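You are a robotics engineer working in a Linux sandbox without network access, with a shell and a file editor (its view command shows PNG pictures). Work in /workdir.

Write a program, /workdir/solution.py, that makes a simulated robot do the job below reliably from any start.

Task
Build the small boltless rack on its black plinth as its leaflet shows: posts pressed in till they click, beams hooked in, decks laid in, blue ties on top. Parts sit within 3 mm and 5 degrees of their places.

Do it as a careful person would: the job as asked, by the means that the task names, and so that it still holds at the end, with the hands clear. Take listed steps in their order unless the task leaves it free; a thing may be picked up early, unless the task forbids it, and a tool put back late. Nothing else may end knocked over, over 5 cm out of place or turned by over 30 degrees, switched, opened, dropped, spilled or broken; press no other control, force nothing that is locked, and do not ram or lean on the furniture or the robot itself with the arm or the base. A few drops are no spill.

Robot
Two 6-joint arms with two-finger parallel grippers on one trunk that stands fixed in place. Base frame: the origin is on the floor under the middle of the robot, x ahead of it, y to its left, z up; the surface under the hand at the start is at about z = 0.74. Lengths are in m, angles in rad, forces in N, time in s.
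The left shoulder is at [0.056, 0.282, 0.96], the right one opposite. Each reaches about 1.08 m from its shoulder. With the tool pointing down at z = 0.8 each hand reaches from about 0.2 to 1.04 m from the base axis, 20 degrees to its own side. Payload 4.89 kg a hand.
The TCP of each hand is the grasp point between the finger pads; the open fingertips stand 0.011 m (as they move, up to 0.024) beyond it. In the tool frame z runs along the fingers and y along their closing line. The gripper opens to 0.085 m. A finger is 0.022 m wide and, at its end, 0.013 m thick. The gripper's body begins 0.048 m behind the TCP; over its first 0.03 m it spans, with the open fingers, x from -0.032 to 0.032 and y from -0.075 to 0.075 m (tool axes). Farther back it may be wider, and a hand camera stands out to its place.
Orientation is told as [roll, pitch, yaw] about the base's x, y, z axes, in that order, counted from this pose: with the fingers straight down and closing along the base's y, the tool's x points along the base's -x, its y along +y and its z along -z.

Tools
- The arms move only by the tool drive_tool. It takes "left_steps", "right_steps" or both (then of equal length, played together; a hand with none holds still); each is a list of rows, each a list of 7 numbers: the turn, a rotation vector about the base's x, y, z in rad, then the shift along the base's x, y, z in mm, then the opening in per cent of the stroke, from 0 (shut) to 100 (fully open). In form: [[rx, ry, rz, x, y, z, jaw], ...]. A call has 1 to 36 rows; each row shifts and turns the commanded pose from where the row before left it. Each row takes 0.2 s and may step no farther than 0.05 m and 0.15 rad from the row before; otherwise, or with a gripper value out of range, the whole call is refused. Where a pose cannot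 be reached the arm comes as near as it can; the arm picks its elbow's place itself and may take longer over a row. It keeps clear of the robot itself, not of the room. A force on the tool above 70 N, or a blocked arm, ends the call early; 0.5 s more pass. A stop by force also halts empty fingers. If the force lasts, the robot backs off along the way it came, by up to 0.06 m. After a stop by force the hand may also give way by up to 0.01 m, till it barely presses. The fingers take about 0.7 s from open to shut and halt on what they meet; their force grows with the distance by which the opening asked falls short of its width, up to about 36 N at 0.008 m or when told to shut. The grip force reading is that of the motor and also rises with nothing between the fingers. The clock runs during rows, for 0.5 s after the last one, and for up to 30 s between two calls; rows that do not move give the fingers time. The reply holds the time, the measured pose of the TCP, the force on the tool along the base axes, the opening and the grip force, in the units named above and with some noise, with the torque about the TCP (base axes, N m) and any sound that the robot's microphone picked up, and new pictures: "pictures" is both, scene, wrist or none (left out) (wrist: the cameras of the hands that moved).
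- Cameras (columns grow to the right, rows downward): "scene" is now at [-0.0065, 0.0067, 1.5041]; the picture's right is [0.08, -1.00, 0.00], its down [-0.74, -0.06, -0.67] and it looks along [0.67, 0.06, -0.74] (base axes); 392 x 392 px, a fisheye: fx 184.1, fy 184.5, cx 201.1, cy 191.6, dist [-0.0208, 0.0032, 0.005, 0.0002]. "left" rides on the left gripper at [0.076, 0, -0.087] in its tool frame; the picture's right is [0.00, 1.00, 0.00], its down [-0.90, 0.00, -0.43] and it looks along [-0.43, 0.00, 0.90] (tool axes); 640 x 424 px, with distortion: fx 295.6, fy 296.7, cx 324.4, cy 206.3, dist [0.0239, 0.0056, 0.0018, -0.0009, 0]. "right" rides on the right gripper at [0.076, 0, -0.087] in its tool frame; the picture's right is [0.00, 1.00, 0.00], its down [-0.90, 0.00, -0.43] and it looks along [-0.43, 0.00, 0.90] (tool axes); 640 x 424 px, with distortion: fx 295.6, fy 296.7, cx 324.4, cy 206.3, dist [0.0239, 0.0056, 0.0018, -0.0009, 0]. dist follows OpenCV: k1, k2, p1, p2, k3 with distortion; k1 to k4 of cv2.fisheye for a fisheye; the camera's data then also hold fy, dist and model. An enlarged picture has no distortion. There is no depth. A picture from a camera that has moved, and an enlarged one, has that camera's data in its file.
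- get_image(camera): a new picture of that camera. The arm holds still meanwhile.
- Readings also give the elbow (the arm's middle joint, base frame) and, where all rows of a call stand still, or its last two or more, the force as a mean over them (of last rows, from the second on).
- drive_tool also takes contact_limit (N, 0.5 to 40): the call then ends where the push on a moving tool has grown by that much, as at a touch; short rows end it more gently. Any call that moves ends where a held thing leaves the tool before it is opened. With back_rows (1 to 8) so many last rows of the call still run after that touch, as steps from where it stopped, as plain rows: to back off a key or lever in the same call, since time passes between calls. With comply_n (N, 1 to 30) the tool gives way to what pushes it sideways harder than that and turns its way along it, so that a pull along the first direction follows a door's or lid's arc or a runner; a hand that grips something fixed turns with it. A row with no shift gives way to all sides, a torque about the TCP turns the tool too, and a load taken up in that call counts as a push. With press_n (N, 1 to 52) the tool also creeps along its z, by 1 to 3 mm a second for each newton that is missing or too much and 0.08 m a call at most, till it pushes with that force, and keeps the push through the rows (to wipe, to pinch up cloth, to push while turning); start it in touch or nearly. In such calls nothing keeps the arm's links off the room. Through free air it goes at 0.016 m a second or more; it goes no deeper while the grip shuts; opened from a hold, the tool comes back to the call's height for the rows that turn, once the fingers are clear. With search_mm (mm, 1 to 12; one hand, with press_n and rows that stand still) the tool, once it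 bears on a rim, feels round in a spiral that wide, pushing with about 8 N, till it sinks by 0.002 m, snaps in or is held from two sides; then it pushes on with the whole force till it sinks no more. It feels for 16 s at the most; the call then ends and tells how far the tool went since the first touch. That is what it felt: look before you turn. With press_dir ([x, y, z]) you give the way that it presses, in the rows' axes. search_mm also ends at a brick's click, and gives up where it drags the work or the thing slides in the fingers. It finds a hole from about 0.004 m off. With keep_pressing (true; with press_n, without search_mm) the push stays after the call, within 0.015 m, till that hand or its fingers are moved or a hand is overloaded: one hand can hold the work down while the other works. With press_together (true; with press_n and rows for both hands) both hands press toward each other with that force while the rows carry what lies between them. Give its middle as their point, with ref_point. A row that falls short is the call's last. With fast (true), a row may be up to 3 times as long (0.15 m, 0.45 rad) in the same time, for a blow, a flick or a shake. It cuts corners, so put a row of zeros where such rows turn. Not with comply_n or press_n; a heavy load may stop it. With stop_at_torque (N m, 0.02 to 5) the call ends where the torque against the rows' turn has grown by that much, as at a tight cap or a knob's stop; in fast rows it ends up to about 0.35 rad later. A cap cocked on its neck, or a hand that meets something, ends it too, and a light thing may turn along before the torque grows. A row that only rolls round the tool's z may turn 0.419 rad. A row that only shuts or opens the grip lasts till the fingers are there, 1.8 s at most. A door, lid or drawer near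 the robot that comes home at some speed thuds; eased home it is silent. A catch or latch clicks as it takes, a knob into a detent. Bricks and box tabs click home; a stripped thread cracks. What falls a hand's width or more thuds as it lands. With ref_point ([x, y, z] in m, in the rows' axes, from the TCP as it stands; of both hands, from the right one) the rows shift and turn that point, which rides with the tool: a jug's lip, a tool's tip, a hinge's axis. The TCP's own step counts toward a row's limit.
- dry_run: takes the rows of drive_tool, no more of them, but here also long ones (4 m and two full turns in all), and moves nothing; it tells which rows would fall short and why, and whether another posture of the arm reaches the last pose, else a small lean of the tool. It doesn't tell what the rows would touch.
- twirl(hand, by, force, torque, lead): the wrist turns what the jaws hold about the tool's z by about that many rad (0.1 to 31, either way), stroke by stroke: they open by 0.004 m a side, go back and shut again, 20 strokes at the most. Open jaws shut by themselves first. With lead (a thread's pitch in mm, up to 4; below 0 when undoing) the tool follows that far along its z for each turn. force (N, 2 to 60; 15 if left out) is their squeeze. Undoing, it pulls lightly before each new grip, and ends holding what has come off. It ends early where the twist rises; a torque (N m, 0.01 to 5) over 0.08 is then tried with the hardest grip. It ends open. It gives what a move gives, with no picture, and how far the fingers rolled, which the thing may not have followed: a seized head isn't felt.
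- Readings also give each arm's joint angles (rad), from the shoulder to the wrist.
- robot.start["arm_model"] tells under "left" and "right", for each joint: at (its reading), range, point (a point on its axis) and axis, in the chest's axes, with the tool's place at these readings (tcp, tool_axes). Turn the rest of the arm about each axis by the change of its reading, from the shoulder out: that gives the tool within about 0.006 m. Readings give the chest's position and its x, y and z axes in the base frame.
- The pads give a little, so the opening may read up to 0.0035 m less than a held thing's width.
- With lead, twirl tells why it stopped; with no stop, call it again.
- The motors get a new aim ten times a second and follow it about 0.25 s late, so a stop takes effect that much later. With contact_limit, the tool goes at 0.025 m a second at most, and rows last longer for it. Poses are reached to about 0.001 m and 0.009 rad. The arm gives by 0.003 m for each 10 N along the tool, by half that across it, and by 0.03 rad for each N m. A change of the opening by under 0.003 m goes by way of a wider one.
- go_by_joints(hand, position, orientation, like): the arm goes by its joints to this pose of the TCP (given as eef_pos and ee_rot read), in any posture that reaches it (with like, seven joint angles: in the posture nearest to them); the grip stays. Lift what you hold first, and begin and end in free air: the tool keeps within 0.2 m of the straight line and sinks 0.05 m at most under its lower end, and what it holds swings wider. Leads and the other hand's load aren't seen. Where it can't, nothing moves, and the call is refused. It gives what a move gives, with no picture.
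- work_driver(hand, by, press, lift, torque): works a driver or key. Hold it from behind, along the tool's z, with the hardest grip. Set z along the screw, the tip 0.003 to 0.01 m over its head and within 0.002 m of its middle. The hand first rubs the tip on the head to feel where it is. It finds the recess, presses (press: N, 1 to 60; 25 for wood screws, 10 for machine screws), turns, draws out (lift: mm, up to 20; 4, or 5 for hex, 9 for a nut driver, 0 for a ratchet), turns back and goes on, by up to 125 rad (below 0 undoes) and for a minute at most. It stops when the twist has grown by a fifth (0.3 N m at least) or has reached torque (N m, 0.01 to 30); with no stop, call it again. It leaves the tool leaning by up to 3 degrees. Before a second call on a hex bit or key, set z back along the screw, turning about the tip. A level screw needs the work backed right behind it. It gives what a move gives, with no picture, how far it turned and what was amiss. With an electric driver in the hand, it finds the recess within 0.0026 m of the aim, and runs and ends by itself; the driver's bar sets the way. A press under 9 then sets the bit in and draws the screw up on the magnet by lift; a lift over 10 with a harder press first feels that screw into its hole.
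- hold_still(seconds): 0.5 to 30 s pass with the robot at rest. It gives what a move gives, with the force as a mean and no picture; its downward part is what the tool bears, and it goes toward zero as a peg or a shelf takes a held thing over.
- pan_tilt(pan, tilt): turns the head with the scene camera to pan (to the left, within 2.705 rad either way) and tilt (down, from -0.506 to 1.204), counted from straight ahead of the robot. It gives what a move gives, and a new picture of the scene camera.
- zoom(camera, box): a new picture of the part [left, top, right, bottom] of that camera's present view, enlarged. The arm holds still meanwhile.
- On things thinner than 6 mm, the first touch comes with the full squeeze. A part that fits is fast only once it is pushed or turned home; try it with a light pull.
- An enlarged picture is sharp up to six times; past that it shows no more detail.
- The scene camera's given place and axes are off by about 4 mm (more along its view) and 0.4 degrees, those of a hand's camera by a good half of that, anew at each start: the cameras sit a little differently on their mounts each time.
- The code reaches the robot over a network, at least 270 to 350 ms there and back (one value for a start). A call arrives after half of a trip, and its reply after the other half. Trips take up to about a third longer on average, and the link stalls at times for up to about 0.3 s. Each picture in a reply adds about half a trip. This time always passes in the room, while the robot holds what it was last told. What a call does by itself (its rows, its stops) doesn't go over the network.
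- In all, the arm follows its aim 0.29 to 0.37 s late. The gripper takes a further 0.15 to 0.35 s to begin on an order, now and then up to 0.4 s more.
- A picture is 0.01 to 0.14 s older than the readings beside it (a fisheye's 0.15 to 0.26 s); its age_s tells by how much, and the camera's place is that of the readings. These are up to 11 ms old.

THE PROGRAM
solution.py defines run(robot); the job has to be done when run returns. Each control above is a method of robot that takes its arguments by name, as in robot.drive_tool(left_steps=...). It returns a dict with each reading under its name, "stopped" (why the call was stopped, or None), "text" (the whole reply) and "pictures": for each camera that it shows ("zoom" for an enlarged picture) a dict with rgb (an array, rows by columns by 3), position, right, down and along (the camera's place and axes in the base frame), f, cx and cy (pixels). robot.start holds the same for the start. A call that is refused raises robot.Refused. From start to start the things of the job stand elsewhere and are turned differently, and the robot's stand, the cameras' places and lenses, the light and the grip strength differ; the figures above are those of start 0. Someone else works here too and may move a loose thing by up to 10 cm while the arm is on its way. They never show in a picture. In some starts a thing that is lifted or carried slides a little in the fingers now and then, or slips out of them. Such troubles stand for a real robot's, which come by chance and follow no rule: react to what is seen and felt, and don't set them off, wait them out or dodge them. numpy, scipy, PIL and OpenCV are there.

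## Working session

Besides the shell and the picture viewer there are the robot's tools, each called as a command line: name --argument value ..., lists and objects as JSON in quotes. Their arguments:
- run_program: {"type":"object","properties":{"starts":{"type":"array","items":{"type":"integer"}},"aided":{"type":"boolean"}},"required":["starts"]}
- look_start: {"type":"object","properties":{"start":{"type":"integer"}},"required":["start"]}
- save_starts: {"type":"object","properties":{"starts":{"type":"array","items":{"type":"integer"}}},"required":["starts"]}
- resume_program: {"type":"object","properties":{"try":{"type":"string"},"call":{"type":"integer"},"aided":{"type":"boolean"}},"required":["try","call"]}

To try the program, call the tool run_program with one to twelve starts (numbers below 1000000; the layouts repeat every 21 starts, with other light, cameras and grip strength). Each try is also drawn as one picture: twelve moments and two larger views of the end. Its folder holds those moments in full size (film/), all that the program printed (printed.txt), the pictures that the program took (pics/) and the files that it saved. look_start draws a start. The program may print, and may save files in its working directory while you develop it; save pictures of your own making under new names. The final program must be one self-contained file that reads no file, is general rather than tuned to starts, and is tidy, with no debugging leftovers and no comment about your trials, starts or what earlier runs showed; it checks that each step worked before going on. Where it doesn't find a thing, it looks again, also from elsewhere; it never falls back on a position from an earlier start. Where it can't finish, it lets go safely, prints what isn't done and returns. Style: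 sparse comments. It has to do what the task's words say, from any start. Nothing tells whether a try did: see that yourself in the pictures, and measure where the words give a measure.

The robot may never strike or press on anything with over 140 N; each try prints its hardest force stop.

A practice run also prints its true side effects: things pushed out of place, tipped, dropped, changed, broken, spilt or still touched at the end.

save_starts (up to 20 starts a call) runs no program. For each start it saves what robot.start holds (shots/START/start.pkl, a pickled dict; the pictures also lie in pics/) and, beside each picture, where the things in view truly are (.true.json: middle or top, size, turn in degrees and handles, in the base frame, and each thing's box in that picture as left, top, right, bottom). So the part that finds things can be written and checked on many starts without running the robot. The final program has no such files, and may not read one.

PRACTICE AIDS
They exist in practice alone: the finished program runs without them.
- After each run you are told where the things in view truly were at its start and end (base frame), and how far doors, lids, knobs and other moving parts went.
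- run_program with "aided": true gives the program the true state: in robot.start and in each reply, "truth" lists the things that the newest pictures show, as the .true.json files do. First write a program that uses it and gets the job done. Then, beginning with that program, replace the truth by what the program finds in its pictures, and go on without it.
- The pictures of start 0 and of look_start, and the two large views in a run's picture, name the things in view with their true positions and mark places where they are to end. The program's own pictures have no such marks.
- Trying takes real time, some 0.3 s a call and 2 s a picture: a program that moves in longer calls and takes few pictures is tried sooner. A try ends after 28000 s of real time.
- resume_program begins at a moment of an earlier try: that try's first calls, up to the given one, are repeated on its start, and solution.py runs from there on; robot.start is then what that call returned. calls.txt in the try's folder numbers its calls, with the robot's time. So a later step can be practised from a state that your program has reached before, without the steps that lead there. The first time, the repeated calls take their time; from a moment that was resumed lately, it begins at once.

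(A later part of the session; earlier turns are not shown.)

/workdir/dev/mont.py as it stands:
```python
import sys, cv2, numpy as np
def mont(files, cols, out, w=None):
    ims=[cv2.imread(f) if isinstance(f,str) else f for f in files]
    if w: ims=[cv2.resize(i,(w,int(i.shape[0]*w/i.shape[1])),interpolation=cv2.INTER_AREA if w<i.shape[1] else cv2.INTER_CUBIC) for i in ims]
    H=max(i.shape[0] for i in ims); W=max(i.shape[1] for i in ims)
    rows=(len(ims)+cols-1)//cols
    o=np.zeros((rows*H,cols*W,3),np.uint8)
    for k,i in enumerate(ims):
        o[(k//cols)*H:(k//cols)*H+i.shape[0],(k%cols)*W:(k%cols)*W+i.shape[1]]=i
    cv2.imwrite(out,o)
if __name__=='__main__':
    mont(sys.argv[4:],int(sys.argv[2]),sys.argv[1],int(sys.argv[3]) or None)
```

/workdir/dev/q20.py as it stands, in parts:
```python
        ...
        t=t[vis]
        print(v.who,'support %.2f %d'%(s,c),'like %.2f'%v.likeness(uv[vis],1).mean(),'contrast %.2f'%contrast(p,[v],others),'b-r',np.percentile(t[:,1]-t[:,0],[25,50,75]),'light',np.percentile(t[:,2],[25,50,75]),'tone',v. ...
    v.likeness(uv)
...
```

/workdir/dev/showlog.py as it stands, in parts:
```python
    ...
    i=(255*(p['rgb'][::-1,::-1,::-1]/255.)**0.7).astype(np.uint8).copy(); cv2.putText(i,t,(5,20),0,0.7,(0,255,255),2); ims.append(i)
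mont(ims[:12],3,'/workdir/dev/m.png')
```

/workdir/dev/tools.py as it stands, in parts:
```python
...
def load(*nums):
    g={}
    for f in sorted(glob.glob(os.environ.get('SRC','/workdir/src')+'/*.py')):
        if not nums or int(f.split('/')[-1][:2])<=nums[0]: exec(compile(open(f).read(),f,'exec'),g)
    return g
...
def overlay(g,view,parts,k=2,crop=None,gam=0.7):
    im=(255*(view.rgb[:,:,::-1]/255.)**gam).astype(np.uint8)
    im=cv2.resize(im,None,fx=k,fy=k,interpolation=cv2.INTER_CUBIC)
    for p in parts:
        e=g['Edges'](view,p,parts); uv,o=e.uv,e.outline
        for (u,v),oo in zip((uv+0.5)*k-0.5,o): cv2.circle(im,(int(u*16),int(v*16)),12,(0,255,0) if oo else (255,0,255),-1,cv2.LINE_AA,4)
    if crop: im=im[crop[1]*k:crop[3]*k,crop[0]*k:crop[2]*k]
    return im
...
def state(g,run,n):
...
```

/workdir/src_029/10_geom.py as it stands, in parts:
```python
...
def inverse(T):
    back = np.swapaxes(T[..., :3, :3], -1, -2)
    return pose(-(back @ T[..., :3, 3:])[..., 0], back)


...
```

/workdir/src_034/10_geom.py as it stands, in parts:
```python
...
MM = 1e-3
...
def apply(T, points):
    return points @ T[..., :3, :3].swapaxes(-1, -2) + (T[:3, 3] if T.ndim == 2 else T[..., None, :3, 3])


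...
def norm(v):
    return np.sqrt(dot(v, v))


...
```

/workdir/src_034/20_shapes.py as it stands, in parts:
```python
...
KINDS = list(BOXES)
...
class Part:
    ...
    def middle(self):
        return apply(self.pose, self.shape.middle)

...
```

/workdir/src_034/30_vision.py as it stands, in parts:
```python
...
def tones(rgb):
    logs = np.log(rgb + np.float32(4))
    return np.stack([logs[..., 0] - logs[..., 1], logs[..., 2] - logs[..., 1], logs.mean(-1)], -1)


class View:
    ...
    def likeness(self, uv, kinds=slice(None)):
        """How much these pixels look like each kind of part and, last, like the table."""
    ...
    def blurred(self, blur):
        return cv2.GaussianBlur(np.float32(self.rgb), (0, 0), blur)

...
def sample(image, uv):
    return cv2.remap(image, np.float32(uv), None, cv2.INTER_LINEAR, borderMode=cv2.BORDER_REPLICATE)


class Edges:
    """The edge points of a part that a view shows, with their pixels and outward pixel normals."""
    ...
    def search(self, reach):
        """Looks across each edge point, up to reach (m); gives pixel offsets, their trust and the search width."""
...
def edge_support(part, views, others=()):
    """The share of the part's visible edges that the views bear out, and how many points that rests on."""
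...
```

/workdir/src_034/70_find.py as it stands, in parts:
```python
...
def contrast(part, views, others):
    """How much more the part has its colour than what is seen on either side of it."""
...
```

```bash
cd /workdir && cat src/70_find.py
```

```text
# ---------------------------------------------------------------- finding the parts

LONG_AXES = {'plinth': X, 'post': Z, 'beam': X, 'deck': X, 'tie': Y}
VOXEL = 5 * MM
PROMISING, DOUBTFUL, LIKELY, SURE = 0.2, 0.3, 0.42, 0.6
STAT = []  #DEV


def grid(*axes):
    return np.stack(np.meshgrid(*axes, indexing='ij'), -1)


def table_tone(views, frame):
    """The warmest of the common colours on the work surface beside and before this place."""
    spots = grid(np.arange(-0.36, 0.36, 0.012), np.arange(-0.24, 0.13, 0.012), [0]).reshape(-1, 3)
    spots, scale, found = apply(frame, spots[(np.abs(spots) > [0.14, 0.08, 1]).any(1)]), np.array([1, 1, 12]), []
    for view in views:
        uv, inside = view.project(spots)
        found.append(tones(sample(view.blurred(0.8), uv[None])[0, inside & ~view.hidden(spots)]) / scale)
    found = np.concatenate(found)
    if len(found) < 50:
        found = tones(views[0].rgb[::9, ::9]).reshape(-1, 3) / scale
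    trials = found[::len(found) // 400 + 1]
    counts = np.sum(cdist(trials, found) < 0.035, 1)
    tone = max(trials[counts > 0.5 * counts.max()], key=lambda t: t[0] - t[1])
    for _ in range(4):
        tone = np.median(found[norm(found - tone) < 0.04], 0)
    return tone * scale


def rod(axis, middle, length, girths):
    """Points along a slim part, and rows of points beside it and beyond its ends."""
    along, *across = np.roll(np.eye(3), -axis, 0)
    rows = [np.outer(np.linspace(-0.4, 0.4, 5) * length, along) + s * g * a for s in SIGNS for g, a in zip(girths, across)]
    ends = np.outer([-1, -1, 1, 1, 1], along) * (length / 2 + 11)
    line = np.outer(np.linspace(-0.48, 0.48, 16) * length, along)
    return [(middle + p) * MM for p in (line, np.concatenate(rows + [ends]))]


def plate(length, width, height):
    """Points within the rim of a flat part, and rows of points round it."""
    line, half = np.linspace(-0.8, 0.8, 5), np.array([length, width, 0]) / 2
    rim = np.concatenate([np.c_[line, s + 0 * line, 0 * line][:, order] for s in SIGNS for order in ([0, 1, 2], [1, 0, 2])])
    return [(height * Z + p) * MM for p in (np.r_[rim * (half - 6), rim[::2] * half / 2], rim * (half + 7))]


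CORES = {'plinth': plate(260, 140, 14), 'deck': plate(180, 114, 10), 'post': rod(2, 102.5 * Z, 205, (22, 22)),
         'beam': rod(0, 20 * Z, 203, (15, 20)), 'tie': rod(1, 14 * Z, 130, (22, 21))}


class Votes:
    """For each voxel of a block, the share of the views in which it has the colour of each kind of part."""

    def __init__(self, views, corner, size, barred=()):
        cells = grid(*(np.arange(1.5 * VOXEL, s, 4 * VOXEL) for s in size))
        coarse = apply(corner, cells.reshape(-1, 3))
        fine = grid(*[(np.arange(4) - 1.5) * VOXEL] * 3).reshape(-1, 3) @ corner[:3, :3].T
        wanted = distance_to(barred, coarse[:, None], 0) > 0
        total = np.zeros((len(coarse), 64, len(KINDS) + 1), np.float32)
        weight = np.full((len(coarse), 64, 1), 0.3, np.float32)
        for view in views:
            seen = view.project(coarse)[1] & wanted
            seen[seen] = ~view.hidden(coarse[seen])
            uv, inside = view.project(coarse[seen, None] + fine)
            total[seen] += view.likeness(uv) * inside[..., None]
            weight[seen] += inside[..., None]
        votes = (total / weight).reshape(cells.shape[:3] + (4, 4, 4, -1)).transpose(6, 0, 3, 1, 4, 2, 5)
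        votes = votes.reshape(-1, *4 * np.array(cells.shape[:3]))
        self.corner, self.table = corner, votes[-1, :, :, 0]
        self.votes = dict(zip(KINDS, votes))

    def clutter(self, points):
        """How sure it is that something other than bare table is under each point."""
        places = np.moveaxis(apply(inverse(self.corner), points), -1, 0)[:2] / VOXEL
        return ramp(ndimage.map_coordinates(self.table, places, order=1), 0.25, 0.1)

    def score(self, kind, poses):
        """How well the part's colour fills it, and not its surroundings, in each pose."""
        inner, outer = (ndimage.map_coordinates(self.votes[kind], apply(inverse(self.corner) @ poses, p).T / VOXEL, order=1)
                        for p in CORES[kind])
        sides = (outer ** 2).reshape(-1, 5, len(poses)).mean(1)
        return inner.mean(0) ** 2 - 0.6 * sides.mean(0) - 0.3 * sides.max(0)

    def best_apart(self, kind, poses, count, apart):
        poses = poses[np.argsort(-self.score(kind, poses))[:3000]]
        axes, middles = poses[:, :3, :3] @ LONG_AXES[kind], apply(poses, SHAPES[kind].middle[None])[:, 0]
        kept, left = [], np.ones(len(poses), bool)
        while left.any() and len(kept) < count:
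            i = left.argmax()
            kept.append(i)
            away = middles - middles[i]
            away -= 0.8 * np.outer(away @ axes[i], axes[i])
            left &= norm(away) + 0.05 * norm(np.cross(axes, axes[i])) > apart
        return poses[kept]

    def guesses(self, kind, count, rng, tries=30000):
        """The best poses for a kind of part: drawn at random round the votes, then improved by trial."""
        middle, inner, votes = SHAPES[kind].middle, CORES[kind][0], self.votes[kind] ** 2
        flat = kind in ('plinth', 'deck')
        chance = np.maximum(votes - (0 if flat else ndimage.uniform_filter(votes, 13)), 0).astype(float) ** 3 + 1e-12
        if kind != 'post':
            chance[:, :, 8:] *= 0.05
        seeds = np.c_[np.unravel_index(rng.choice(chance.size, tries, p=chance.ravel() / chance.sum()), chance.shape)]
        tilts = rng.choice([0, 0, 0, 90, 90, *range(55, 90, 5)], tries) * DEG * (kind == 'post')
        R = turn(np.outer(rng.uniform(0, 2 * np.pi, tries), Z)) @ turn(np.outer(tilts, X))
        poses = pose(apply(self.corner, seeds * VOXEL) - (R @ rng.choice(inner, tries)[..., None])[..., 0], R)
        poses[rng.random(tries) < {'plinth': 1, 'deck': 0.8}.get(kind, 0), 2, 3] = TABLE_Z
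        freedom = np.array([0, 0, 1, 1, 1, 0]) if kind == 'plinth' else 1
        for keep, size in zip((200, 160, 120, 80, 80, 60, 60, 40, 40), (1, 1, 1, 0.6, 0.6, 0.4, 0.4, 0.25, 0.15)):
            poses = np.repeat(self.best_apart(kind, poses, keep, 0.012), 40, 0)
            steps = rng.normal(size=(len(poses), 6)) * (rng.random((len(poses), 6)) < 0.5) * freedom * size
            steps[::40] = 0
            axes = poses[:, :3, :3] @ LONG_AXES[kind] * (not flat)
            spin, shift = (s + k * axes * dot(axes, s)[:, None] for s, k in zip(np.split(steps, 2, 1), (-1, 2.5)))
            R = turn(0.07 * spin) @ poses[:, :3, :3]
            poses = pose(apply(poses, middle[None])[:, 0] + 0.005 * shift - R @ middle, R)
            poses = poses[self.score(kind, poses).reshape(-1, 40).argmax(1) + np.arange(0, len(poses), 40)]
        return self.best_apart(kind, poses, count, 0.02)


def variants(kind, T):
    """The ways a part may lie along the line that its colour fills."""
    core = CORES[kind][0].mean(0)
    along = T[:3, :3] @ LONG_AXES[kind]
    if kind == 'deck':
        return []
    if kind == 'post' and abs(along[2]) > 0.9:
        foot = apply(T, core) - core
        foot[2] = np.clip(foot[2], TABLE_Z, TABLE_Z + 18 * MM)
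        return [flat_pose(*foot, heading(T[:, 0]) + yaw * DEG) for yaw in range(0, 180, 30)]
    aside = unit(np.cross(Z, along))
    up = np.cross(along, aside)
    lying = {'post': [np.c_[aside, up, along], np.c_[-aside, up, -along]], 'beam': [np.c_[along, aside, up]],
             'tie': [np.c_[-aside, along, up]]}[kind]
    rolls = np.arange(4) * (45 if kind == 'post' else 90) * DEG
    return [pose(apply(T, core) - R @ core, R) for R in (turn(along * roll) @ R for R in lying for roll in rolls)]


def levelled(part):
    """Takes out a tilt that is only noise; tells whether the part stands level."""
    tilt = np.cross(part.pose[:3, 2], Z)
    stands = part.pose[2, 2] > np.cos((2.5 if part.kind in ('post', 'deck') else 12) * DEG) and abs(part.pose[2, 0]) < 0.04
    if stands:
        part.pose = turned(part.pose, unit(tilt) * np.arcsin(norm(tilt)), part.middle)
    return stands


def appeal(part, views, others):
    """How well the views bear a pose out, and how plausible it is."""
    points = apply(part.pose, part.shape.points)
    sunk = 0.1 * (distance_to([p.solid for p in others], points, 0) < -3 * MM)
    sunk += 0.3 * ramp(TABLE_Z - points[:, 2].min(), 4 * MM, 12 * MM)
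    return edge_support(part, views, others)[0] + 0.1 * (part.pose[2, 2] > 0.98) - sunk


def best_fit(kind, poses, views, reaches, freedom, others):
    """Fits the edges from each of these poses; gives the part with the most appeal, and that appeal."""
    tried = [Part(kind, T) for T in poses]
    for part in tried:
        fit([part], views, reaches, freedom, others)
    return max(((part, appeal(part, views, others)) for part in tried), key=lambda pair: pair[1])


def resting(part):
    return on_table(part) if part.kind == 'plinth' else level(part) if levelled(part) else free(part)


def clarity(view, points, others):
    seen = view.project(points)[1] & ~view.hidden(points, others)
    return np.sum(seen * view.focal[0] / norm(points - view.pose[:3, 3]))


def pin_down(guess, views, others, reaches):
    """The exact pose of a part that is known roughly; it counts as level unless it fits much better aslant."""
    kind, best, score, others = guess.kind, guess, 0, [p for p in others if p is not guess]
    views = sorted(views, key=lambda v: -clarity(v, apply(guess.pose, CORES[kind][0]), others))[:7]
    for stage in range(4):
        T, before = best.pose, score
        poses = [shifted(T, s * 9 * MM * T[:3, :3] @ LONG_AXES[kind]) for s in (0, -1, 1)] + variants(kind, T)
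        best, score = best_fit(kind, poses, views, (6, 4, 2.5) if stage else reaches, resting, others)
        if score < max(before + 0.04, PROMISING):
            break
    if score > PROMISING:
        upright = [] if kind == 'post' else variants(kind, best.pose)[:1]
        aslant, aslant_score = best_fit(kind, [best.pose, *upright], views, (4, 3, 2), free, others)
        best = aslant if aslant_score > score + 0.08 else best
    fit([best], views, (2, 2), resting if best.pose[2, 2] > 0.99999 else free, others)
    return Part(kind, min((best.pose, best.pose @ HALF_TURN), key=lambda twin: gap(twin, guess.pose)[1]))


def contrast(part, views, others):
    """How much more the part has its colour than what is seen on either side of it."""
    inner, found = apply(part.pose, CORES[part.kind][0]), [np.zeros(12)]
    for view in views:
        aside = unit(np.cross(part.pose[:3, :3] @ LONG_AXES[part.kind], inner - view.pose[:3, 3]))
        uv, inside = view.project(inner + np.multiply.outer([0, -1, 1], aside * (0.125 if part.kind == 'deck' else 0.021)))
        likeness = view.likeness(uv, KINDS.index(part.kind))
        found.append((likeness[0] - 0.8 * likeness[1:].max(0))[inside.all(0) & ~view.hidden(inner, others)])
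    return np.concatenate(found).mean()


def merit(part, views, others):
    """How sure it is that the part is there; one view alone does not make it likely."""
    others = [p for p in others if p is not part]
    supports, counts = np.array([edge_support(part, [view], others) for view in views]).T
    witnesses = np.sum((supports > 0.25) & (counts > 30))
    return (supports @ counts / max(counts.sum(), 1) + 0.4 * min(contrast(part, views, others), 0.5)) * min(witnesses / 2, 1)


def overlap(part, others, margin=3 * MM):
    inner = apply(part.pose, CORES[part.kind][0])
    return np.mean(distance_to([p.solid for p in others], inner[:, None], 0) < margin) > 0.36


def find_plinth(views, rng):
    votes = Votes(views, pose((0.42, -0.55, TABLE_Z + 9 * MM)), (0.8, 1.05, 0.02))
    T = votes.guesses('plinth', 1, rng)
    if votes.score('plinth', T)[0] < 0.3:
        return None
    return Part('plinth', T[0] @ (HALF_TURN if T[0, 0, 1] < 0 else np.eye(4)))


def align(camera, views, parts):
    """Corrects a camera by parts whose places are known, from many aims, since some would fit the wrong edges."""
    views, tried = [v for v in views if v.camera is camera], []
    for aim in [camera.error, *grid(*[np.arange(-3, 4) * 0.5 * DEG] * 2, *[[0]] * 4).reshape(-1, 6)]:
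        camera.correct(aim - camera.error)
        fit(parts, views, (6, 4, 2), fixed, cameras=[camera])
        tried.append((np.mean([edge_support(p, views, parts)[0] for p in parts]), camera.error))
        if len(parts) > 1 and tried[-1][0] > 0.5:
            break
    camera.correct(max(tried, key=lambda pair: pair[0])[1] - camera.error)


def best_parts(parts, least, count, others):
    """Up to so many of the parts with more than the least merit, none of them in another's place."""
    chosen = []
    for part in sorted(parts, key=lambda p: -p.merit):
        if part.merit > least and len(chosen) < count and not overlap(part, others + chosen):
            chosen.append(part)
    return chosen
```

```bash
cd /workdir && grep -n "def edge_support" -A22 src/30_vision.py; grep -n "^class Edges" -A75 src/30_vision.py; cat > dev/r1.py <<'E'
from tools import *
g=load(); globals().update({k:v for k,v in g.items() if not k.startswith('__') and k not in('load',)})
ims=[]
for n,xy in((1,(.876,.07)),(9,(.767,.085)),(11,(.663,.092)),(13,(.663,.092)),(15,(.663,.092)),(17,(.767,.085))):
    b,V=state(g,'035_start212',n); p=min([p for p in b.loose if p.kind=='post'],key=lambda p:norm(p.middle[:2]-xy)); K=[b.rack,*b.loose]
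    print(n,[(v.who,np.round(edge_support(p,[v],K),2).tolist(),round(contrast(p,[v],K),2)) for v in V],'all',np.round(edge_support(p,V,K),2),'contrast %.2f'%contrast(p,V,K))
    if n in(9,11,13):
        for v in V:
            im=overlay(g,v,[p],1,gam=0.9); s=620/im.shape[1]; ims.append(cv2.resize(im,None,fx=s,fy=s)[:620 if v.who=='scene' else 420])
mont(ims,3,'/workdir/dev/m.png')
E
cd dev && python3 r1.py
```

```text
209:def edge_support(part, views, others=()):
210-    """The share of the part's visible edges that the views bear out, and how many points that rests on."""
211-    good = total = 0.0
212-    for view in views:
213-        edges = Edges(view, part, others)
214-        if len(edges.uv) >= 5:
215-            offset, trust, width = edges.search(1.5 * MM)
216-            good += np.sum(trust * np.exp(-(offset / (0.55 * width)) ** 2))
217-            total += np.where(edges.outline, 1, 0.4).sum()
218-    return good / max(total, 1e-9), total
219-
220-
221-def free(_):
222-    return np.repeat([0.3, 0.03], 3)
223-
224-
225-def level(_):
226-    return np.array([1e-5, 1e-5, 0.3, 0.03, 0.03, 0.003])
227-
228-
229-def on_table(_):
230-    return np.array([1e-5, 1e-5, 0.1, 0.01, 0.01, 1e-4])
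231-
118:class Edges:
119-    """The edge points of a part that a view shows, with their pixels and outward pixel normals."""
120-
121-    def __init__(self, view, part, others):
122-        shape, T = part.solid
123-        eye = apply(inverse(T), view.pose[:3, 3])
124-        sight = unit(eye - shape.points)
125-        faces, lengthwise = (dot(sight, shape.side1), dot(sight, shape.side2)), dot(sight, shape.tangent)
126-        outline = np.minimum(*faces) < 0.08
127-        across = unit(faces[1][:, None] * shape.side1 - faces[0][:, None] * shape.side2)
128-        across *= np.where(faces[1] < faces[0], -1, 1)[:, None]
129-        rounded = np.where(outline[:, None], across, shape.corner) - shape.side1 - shape.side2
130-        points = apply(T, shape.points + shape.rounding * rounded)
131-        uv, inside = view.project(points + MM * np.array([0 * across, shape.tangent, across]) @ T[:3, :3].T)
132-        keep = inside[0] & (np.maximum(*faces) > 0.08) & (np.abs(lengthwise) < 0.97)
133-        keep[keep] = ~shape.hides(eye, (shape.points + 0.3 * MM * shape.corner)[keep])
134-        keep[keep] = ~view.hidden(points[keep], [p for p in others if p is not part])
135-        self.view, self.points, self.uv = view, points[keep], uv[0, keep]
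136-        self.outline, self.colours = outline[keep], shape.colours[keep]
137-        along, out = uv[1:, keep] - self.uv
138-        normal = unit(along)[:, ::-1] * [1, -1]
139-        self.normal = normal * np.where(dot(normal, out) < 0, -1, 1)[:, None]
140-
141-    def search(self, reach):
142-        """Looks across each edge point, up to reach (m); gives pixel offsets, their trust and the search width."""
143-        view, normal, rows = self.view, self.normal[:, None], np.arange(len(self.uv))
144-        scale = view.focal[0] / apply(inverse(view.pose), self.points)[:, 2]
145-        width = np.clip(reach * scale, 1.5, 40)
146-        blur = float(np.clip(2.0 ** np.round(np.log2(width.mean() / 6)), 0.5, 4))
147-        steps = np.linspace(-1, 1, 25)
148-        probes = self.uv[:, None] + (width[:, None] * steps)[..., None] * normal
149-        strength = view.edge_strength(probes, normal, blur)
150-        aside = normal * np.maximum(1.5 * MM * scale, 1.6)[:, None, None]
151-        inner, outer = (view.likeness(probes + s * aside, self.colours[:, None]) for s in SIGNS)
152-        fitting = 0.15 + np.where(self.outline[:, None], 0.85 * inner * (1 - 0.5 * outer), 0.25 * np.minimum(inner, outer))
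153-        mid = strength[:, 1:-1]
154-        peaks = (mid >= strength[:, :-2]) & (mid > strength[:, 2:]) & (mid > 0)
155-        merit = np.where(peaks, np.sqrt(np.abs(mid)) * (fitting * np.exp(-1.5 * steps ** 2))[:, 1:-1], 0)
156-        best = merit.argmax(1) + 1
157-        a, b, c = (strength[rows, best + k] for k in (-1, 0, 1))
158-        fine = np.clip(0.5 * (a - c) / np.minimum(a - 2 * b + c, -1e-9), -0.5, 0.5)
159-        trust = np.where(merit.max(1) > 0, b * b / (b * b + 0.02 ** 2), 0) * fitting[rows, best]
160-        return (steps[best] + fine / 12) * width, trust, width
161-
162-
163-def fit(parts, views, reaches, freedom, others=(), cameras=()):
164-    """Moves the parts (and corrects the cameras) till their edges lie on those in the views.
165-
166-    freedom(part) gives how far each may turn about and shift along the base's axes, or a 6x6 stiffness.
167-    """
168-    count = 6 * (len(parts) + len(cameras))
169-    moved = np.zeros(count)
170-    stiffness = np.zeros((count, count))
171-    for i, spread in enumerate([freedom(p) for p in parts] + [c.spread for c in cameras]):
172-        stiffness[6 * i:6 * i + 6, 6 * i:6 * i + 6] = spread if np.ndim(spread) == 2 else np.diag(1 / spread ** 2)
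173-    moved[6 * len(parts):] = np.ravel([c.error - c.expected for c in cameras])
174-    for reach in reaches:
175-        rows, offsets, trusts, widths = [], [], [], []
176-        for view, (i, part) in itertools.product(views, enumerate(parts)):
177-            edges = Edges(view, part, {*parts, *others})
178-            if len(edges.uv) < 5:
179-                continue
180-            offset, trust, width = edges.search(reach * MM)
181-            T, points, normal = view.pose, edges.points, edges.normal
182-            q = apply(inverse(T), points)
183-            pull = np.column_stack([normal, -dot(normal, q[:, :2]) / q[:, 2]]) * view.focal[0] / q[:, 2:]
184-            push = pull @ T[:3, :3].T
185-            J = np.zeros((len(q), count))
186-            J[:, 6 * i:6 * i + 6] = np.hstack([np.cross(points - part.middle, push), push])
187-            if view.camera in cameras:
188-                k = 6 * (len(parts) + list(cameras).index(view.camera))
189-                J[:, k:k + 6] = -np.c_[np.cross(q, pull), pull]
190-            noise = np.hypot(1.0, 0.5 * MM * view.focal[0] / q[:, 2])
191-            rows.append(J)
192-            offsets.append(offset)
193-            trusts.append(trust / noise ** 2)
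1 [('right', [0.69, 192.8], np.float64(0.0)), ('scene', [0.21, 141.8], np.float64(0.0)), ('left', [0.5, 190.0], np.float64(0.0))] all [  0.49 524.6 ] contrast 0.00
9 [('right', [0.1, 192.8], np.float64(0.0)), ('scene', [0.51, 137.0], np.float64(0.0)), ('left', [0.3, 188.8], np.float64(0.0))] all [  0.28 518.6 ] contrast 0.00
11 [('right', [0.11, 192.8], np.float64(0.0)), ('scene', [0.41, 176.2], np.float64(0.0)), ('left', [0.36, 188.8], np.float64(0.0))] all [  0.29 557.8 ] contrast 0.00
13 [('right', [0.11, 190.8], np.float64(0.0)), ('scene', [0.39, 175.2], np.float64(0.0)), ('left', [0.31, 185.8], np.float64(0.0))] all [  0.26 551.8 ] contrast 0.00
15 [('right', [0.16, 192.8], np.float64(0.0)), ('scene', [0.41, 175.2], np.float64(0.0)), ('left', [0.24, 188.8], np.float64(0.0))] all [  0.27 556.8 ] contrast 0.00
17 [('right', [0.14, 158.8], np.float64(0.0)), ('scene', [0.45, 174.2], np.float64(0.0)), ('left', [0.5, 79.6], np.float64(0.0))] all [  0.34 412.6 ] contrast 0.00
```

View /workdir/dev/m.png

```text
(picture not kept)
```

```bash
cd /workdir && python3 - <<'E'
import glob,re,numpy as np
rows=[]
for f in sorted(glob.glob('runs/0[23]*/log.txt')):
    L=open(f).read().split('\n'); last=''
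    for i,l in enumerate(L):
        if ' transfer ' in l: last=l
        m=re.search(r'prelook \[(.*)\|(.*)\] (\S+) (\S+) v(\d+)',l)
        if m:
            d=np.array(m[1].split(),float); a=np.array(m[2].split(),float)
            kind=re.search(r'(post|beam|deck|tie) (left|right) cost',last)
            nxt=next((x for x in L[i+1:] if x.strip() and not x.startswith('    call')),'')
            nxt2=L[i+2] if i+2<len(L) else ''
            rows.append((f.split('/')[1],kind and kind[1],float(m[3]),float(m[4]),np.linalg.norm(d),np.linalg.norm(a),m[5],'grasp' if ' grasp F' in nxt and 'missed' not in nxt2 else nxt.strip()[:50]))
print(len(rows),'close looks;',[(t,sum(r[2]<t for r in rows)) for t in(.15,.2,.25,.3,.35,.4,.45)])
for r in sorted(rows,key=lambda r:r[2]):
    if r[2]<0.37 and not(r[0]=='035_start212' and int(r[6])>20): print('%s %s sup %.2f merit %.2f moved %.1f mm %.0f deg v%s -> %s'%r)
E
```

```text
637 close looks; [(0.15, 12), (0.2, 20), (0.25, 25), (0.3, 32), (0.35, 46), (0.4, 55), (0.45, 72)]
025_start41 deck sup 0.02 merit -0.00 moved 15.4 mm 3 deg v49 -> TROUBLE 415 the deck is not where it was
026_start107 deck sup 0.04 merit 0.01 moved 7.6 mm 1 deg v42 -> TROUBLE 523 the deck is not where it was
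026_start109 beam sup 0.04 merit 0.04 moved 35.5 mm 180 deg v83 -> TROUBLE 886 the beam is not where it was
028_start54 tie sup 0.04 merit -0.09 moved 25.8 mm 3 deg v53 -> TROUBLE 423 the tie is not where it was
026_start106 beam sup 0.05 merit 0.01 moved 1.3 mm 1 deg v73 -> TROUBLE 725 the beam is not where it was
026_start106 beam sup 0.05 merit -0.00 moved 11.8 mm 1 deg v78 -> TROUBLE 792 the beam is not where it was
030_start51 deck sup 0.06 merit 0.00 moved 13.8 mm 2 deg v47 -> TROUBLE 371 the deck is not where it was
026_start106 beam sup 0.11 merit 0.12 moved 12.1 mm 21 deg v75 -> TROUBLE 749 the beam is not where it was
025_start36 tie sup 0.12 merit 0.14 moved 10.4 mm 1 deg v58 -> TROUBLE 498 the tie is not where it was
026_start105 post sup 0.15 merit 0.22 moved 6.9 mm 86 deg v30 -> TROUBLE 421 the post is not where it was
026_start109 beam sup 0.15 merit 0.14 moved 34.1 mm 80 deg v79 -> TROUBLE 835 the beam is not where it was
030_start49 post sup 0.15 merit 0.11 moved 19.9 mm 33 deg v21 -> TROUBLE 346 the post is not where it was
026_start105 post sup 0.16 merit 0.22 moved 7.7 mm 21 deg v26 -> TROUBLE 360 the post is not where it was
026_start105 post sup 0.16 merit 0.23 moved 4.3 mm 82 deg v34 -> TROUBLE 473 the post is not where it was
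026_start109 beam sup 0.17 merit 0.20 moved 22.0 mm 6 deg v89 -> TROUBLE 965 the beam is not where it was
026_start105 post sup 0.20 merit 0.21 moved 12.4 mm 1 deg v36 -> TROUBLE 499 the post is not where it was
026_start105 post sup 0.21 merit 0.23 moved 7.9 mm 87 deg v32 -> TROUBLE 447 the post is not where it was
026_start109 beam sup 0.24 merit 0.39 moved 41.8 mm 154 deg v94 -> TROUBLE 1030 the beam is not where it was
030_start49 post sup 0.24 merit 0.14 moved 8.9 mm 10 deg v15 -> TROUBLE 202 the post is not where it was
030_start49 post sup 0.25 merit 0.38 moved 3.9 mm 11 deg v18 -> TROUBLE 275 the post is not where it was
035_start212 post sup 0.26 merit 0.37 moved 2.9 mm 10 deg v13 -> TROUBLE 185 the post is not where it was
035_start212 post sup 0.27 merit 0.21 moved 1.7 mm 2 deg v15 -> TROUBLE 229 the post is not where it was
030_start43 post sup 0.28 merit 0.37 moved 0.7 mm 1 deg v14 -> TROUBLE 221 the post is not where it was
035_start212 post sup 0.28 merit 0.43 moved 0.6 mm 1 deg v9 -> TROUBLE 117 the post is not where it was
026_start109 beam sup 0.29 merit 0.29 moved 13.2 mm 6 deg v92 -> TROUBLE 1005 the beam is not where it was
035_start212 post sup 0.29 merit 0.43 moved 1.6 mm 2 deg v11 -> TROUBLE 144 the post is not where it was
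030_start43 post sup 0.30 merit 0.20 moved 5.6 mm 2 deg v1 -> TROUBLE 43 the post is not where it was
030_start43 post sup 0.30 merit 0.42 moved 4.0 mm 2 deg v16 -> grasp
026_start106 beam sup 0.34 merit 0.34 moved 22.0 mm 41 deg v87 -> TROUBLE 885 no way to bring a beam to its place
035_start212 post sup 0.34 merit 0.50 moved 0.7 mm 1 deg v17 -> grasp
026_start107 deck sup 0.35 merit 0.35 moved 6.2 mm 3 deg v33 -> TROUBLE 325 no way to bring a deck to its place
```

```bash
cd /workdir && sed -n 1,116p src/30_vision.py; grep -E " measure " runs/035_start212/log.txt | cut -c1-150; cat > dev/r2.py <<'E'
from tools import *
g=load(); globals().update({k:v for k,v in g.items() if not k.startswith('__') and k not in('load',)})
for n,xy in((1,(.876,.07)),(9,(.767,.085)),(11,(.663,.092)),(17,(.767,.085))):
    b,V=state(g,'035_start212',n); p=min([p for p in b.loose if p.kind=='post'],key=lambda p:norm(p.middle[:2]-xy)); K=[b.rack,*b.loose]
    for v in V:
        e=Edges(v,p,K); sc=v.focal[0]/apply(inverse(v.pose),e.points)[:,2]; a=e.normal*np.maximum(2*MM*sc,1.6)[:,None]
        I=sample(v.blurred(0.8),(e.uv-a)[None])[0][e.outline]; O=sample(v.blurred(0.8),(e.uv+a)[None])[0][e.outline]
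        print(n,v.who,'table',v.camera.table_tone,'inner',np.median(tones(I),0),'rel',np.median(tones(I),0)-v.camera.table_tone,'outer rel',np.median(tones(O),0)-v.camera.table_tone,'like %.2f'%v.likeness((e.uv-a)[e.outline],KINDS.index('post')).mean())
E
cd dev && python3 r2.py
```

```text
# ---------------------------------------------------------------- pictures and model fitting

CAMERA_IN_TOOL = pose((0.0757, 0.0, -0.087), turn(-0.4452 * Y) @ turn(90 * DEG * Z))


class Camera:
    """Holds how a camera sits on its mount, compared with its given place."""

    def __init__(self, place_error, turn_error):
        self.error = self.expected = np.zeros(6)
        self.correction = np.eye(4)
        self.spread = np.repeat([turn_error, place_error], 3)
        self.table_tone, self.settled = None, False

    def settle(self):
        self.expected, self.spread, self.settled = self.error, np.repeat([0.0006, 0.0003], 3), True

    def correct(self, by):
        self.error = self.error + by
        self.correction = pose(self.error[3:], turn(self.error[:3]))


def given_pose(picture):
    axes = np.c_[picture['right'], picture['down'], picture['along']]
    return pose(picture['position'], Rotation.from_matrix(axes).as_matrix())


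def ramp(value, zero, one):
    return np.clip((value - zero) / (one - zero), 0, 1)


def tones(rgb):
    logs = np.log(rgb + np.float32(4))
    return np.stack([logs[..., 0] - logs[..., 1], logs[..., 2] - logs[..., 1], logs.mean(-1)], -1)


class View:
    def __init__(self, picture, camera, screens=(), balls=np.zeros((0, 4))):
        self.camera, self.screens, self.balls = camera, list(screens), balls
        self.given = given_pose(picture)
        self.focal = np.array([picture['f'], picture.get('fy', picture['f'])])
        self.centre = np.array([picture['cx'], picture['cy']])
        self.lens = picture.get('dist', np.zeros(4))
        self.fisheye = picture.get('model') == 'fisheye'
        self.rgb = np.asarray(picture['rgb'], np.uint8)
        self.size = np.array(self.rgb.shape[1::-1])
        self.slopes, self.colours = {}, None

    @property
    def pose(self):
        return self.given @ self.camera.correction

    def project(self, points):
        """Pixels of points in the base frame, and which of them are in the picture."""
        q = apply(inverse(self.pose), points)
        depth, k = np.maximum(q[..., 2], 1e-3), self.lens
        x, y = q[..., 0] / depth, q[..., 1] / depth
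        r2 = x * x + y * y
        if self.fisheye:
            a = np.arctan(np.sqrt(r2))
            scale = a * np.polyval(np.r_[k[3::-1], 1], a * a) / np.sqrt(r2 + 1e-12)
            x, y = x * scale, y * scale
        elif any(k):
            scale = 1 + r2 * (k[0] + k[1] * r2) + 2 * (k[2] * y + k[3] * x)
            x, y = x * scale + k[3] * r2, y * scale + k[2] * r2
        u, v = x * self.focal[0] + self.centre[0], y * self.focal[1] + self.centre[1]
        return np.stack([u, v], -1), (depth > 0.02) & (u > 2) & (v > 2) & (u < self.size[0] - 3) & (v < self.size[1] - 3)

    def hidden(self, points, others=()):
        """Which points the robot or one of the other parts hides."""
        eye, solids = self.pose[:3, 3], self.screens + [p.solid for p in others]
        balls = np.concatenate([[[*apply(T, shape.middle), shape.radius] for shape, T in solids], self.balls])
        centres, rays = balls[:, :3] - eye, points - eye
        along = centres @ unit(rays).T
        crossed = (dot(centres, centres) - balls[:, 3] ** 2)[:, None] < along ** 2 - (along - along.clip(0, norm(rays))) ** 2
        mask = crossed[len(solids):].any(0)
        for i in np.flatnonzero(crossed[:len(solids)].any(1)):
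            back = inverse(solids[i][1])
            mask[crossed[i]] |= solids[i][0].hides(apply(back, eye), apply(back, points[crossed[i]]))
        return mask

    def likeness(self, uv, kinds=slice(None)):
        """How much these pixels look like each kind of part and, last, like the table."""
        if self.colours is None:
            red, blue, light = np.moveaxis(tones(self.blurred(0.7)) - self.camera.table_tone, -1, 0)
            grey = ramp(blue - red, 0.03, 0.1) * ramp(blue - red, 0.5, 0.35)
            cool = grey * ramp(blue - red, 0.07, 0.15)
            self.colours = np.uint8(255 * np.dstack([cool * ramp(light, -0.4, -0.6),
                                                     grey * ramp(light, 0.35, 0.05) * ramp(light, -1.4, -0.6),
                                                     ramp(red, 0.33, 0.45),
                                                     cool * ramp(light, -0.6, -0.35),
                                                     ramp(blue, 0.25, 0.4) * ramp(blue + 0.6 * red, 0.12, 0.25),
                                                     ramp(np.hypot(red, blue), 0.08, 0.04) * ramp(light, -0.8, -0.5)]))
        u, v = ((uv[..., i] + 0.5).clip(0, self.size[i] - 1).astype(int) for i in (0, 1))
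        return self.colours[v, u, kinds] / np.float32(255)

    def blurred(self, blur):
        return cv2.GaussianBlur(np.float32(self.rgb), (0, 0), blur)

    def edge_strength(self, uv, normal, blur):
        """Contrast across the given directions, less the contrast along them."""
        stride = int(max(blur, 1))
        if blur not in self.slopes:
            smooth = self.blurred(blur)
            light = cv2.GaussianBlur(smooth.mean(2), (0, 0), 8 * blur + 4)[..., None] + 25
            slopes = np.dstack([cv2.Scharr(smooth, -1, *d) / light for d in ((1, 0), (0, 1))])
            self.slopes[blur] = np.int16(slopes[::stride, ::stride] * np.hypot(blur, 0.8) * 128)
        slopes = sample(self.slopes[blur], uv / stride) / np.float32(32 * 128)
        gx, gy, nx, ny = slopes[..., :3], slopes[..., 3:], np.float32(normal[..., :1]), np.float32(normal[..., 1:])
        return norm(gx * nx + gy * ny) - 0.7 * norm(gy * nx - gx * ny)


def sample(image, uv):
    return cv2.remap(image, np.float32(uv), None, cv2.INTER_LINEAR, borderMode=cv2.BORDER_REPLICATE)

  55 216 measure [-0.7 -1.5 -1.0|-0.2 0.0 -0.3] [-0.7 0.2 0.0|-0.0 -0.0 0.0] 0.56 509.80 0.56 598.80 v2
  61 225 measure [-0.5 -0.6 -0.2|-0.0 0.1 0.2] [0.0 0.1 0.0|-0.0 -0.0 0.0] 0.57 510.60 0.53 627.20 v3
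  92 295 measure [2.1 0.8 -1.5|0.3 -0.3 -0.8] [0.2 -0.4 0.0|0.0 0.0 -0.0] 0.54 522.80 0.57 1112.00 v6
  100 306 measure [-0.5 -0.3 0.3|-0.1 -0.1 -0.3] [0.0 -0.1 -0.0|0.0 0.0 -0.0] 0.54 514.40 0.57 1122.00 v7
  283 1068 measure [1.0 -2.0 0.3|0.1 -0.3 -0.1] [-0.6 0.6 0.0|0.0 0.0 0.2] 0.51 437.40 0.55 557.00 v18
  291 1084 measure [1.1 -0.9 -0.1|-0.3 -0.0 0.1] [0.1 -0.2 0.0|0.0 0.0 -0.1] 0.53 477.60 0.51 697.20 v19
1 right table [ 0.115 -0.193  4.727] inner [ 0.074 -0.032  4.25 ] rel [-0.041  0.16  -0.476] outer rel [-0.001 -0.003 -0.494] like 0.84
1 scene table [ 0.091 -0.187  4.675] inner [ 0.046 -0.043  4.029] rel [-0.045  0.145 -0.646] outer rel [ 0.002  0.022 -0.123] like 0.63
1 left table [ 0.063 -0.174  4.873] inner [ 0.013 -0.025  4.958] rel [-0.05   0.149  0.086] outer rel [-0.002  0.007 -0.167] like 0.69
9 right table [ 0.115 -0.193  4.727] inner [ 0.059 -0.037  5.05 ] rel [-0.056  0.156  0.324] outer rel [-0.023  0.066  0.029] like 0.29
9 scene table [ 0.091 -0.187  4.675] inner [ 0.047 -0.033  4.371] rel [-0.044  0.155 -0.304] outer rel [-0.     0.005 -0.132] like 0.78
9 left table [ 0.063 -0.174  4.873] inner [ 0.006 -0.014  5.191] rel [-0.057  0.161  0.318] outer rel [-0.005  0.022 -0.166] like 0.27
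11 right table [ 0.115 -0.193  4.727] inner [ 0.061 -0.044  5.182] rel [-0.054  0.149  0.455] outer rel [-0.018  0.051  0.323] like 0.18
11 scene table [ 0.091 -0.187  4.675] inner [ 0.04  -0.038  4.512] rel [-0.051  0.15  -0.163] outer rel [-0.026  0.082  0.078] like 0.78
11 left table [ 0.063 -0.174  4.873] inner [ 0.007 -0.016  5.143] rel [-0.056  0.158  0.27 ] outer rel [-0.007  0.019 -0.182] like 0.36
17 right table [ 0.115 -0.193  4.727] inner [ 0.058 -0.033  4.985] rel [-0.057  0.16   0.258] outer rel [-0.032  0.107 -0.033] like 0.36
17 scene table [ 0.091 -0.187  4.675] inner [ 0.043 -0.027  4.326] rel [-0.048  0.161 -0.35 ] outer rel [-0.004  0.01  -0.315] like 0.94
17 left table [ 0.063 -0.174  4.873] inner [ 0.006 -0.012  5.078] rel [-0.057  0.162  0.206] outer rel [ 0.011 -0.008 -0.086] like 0.52
```

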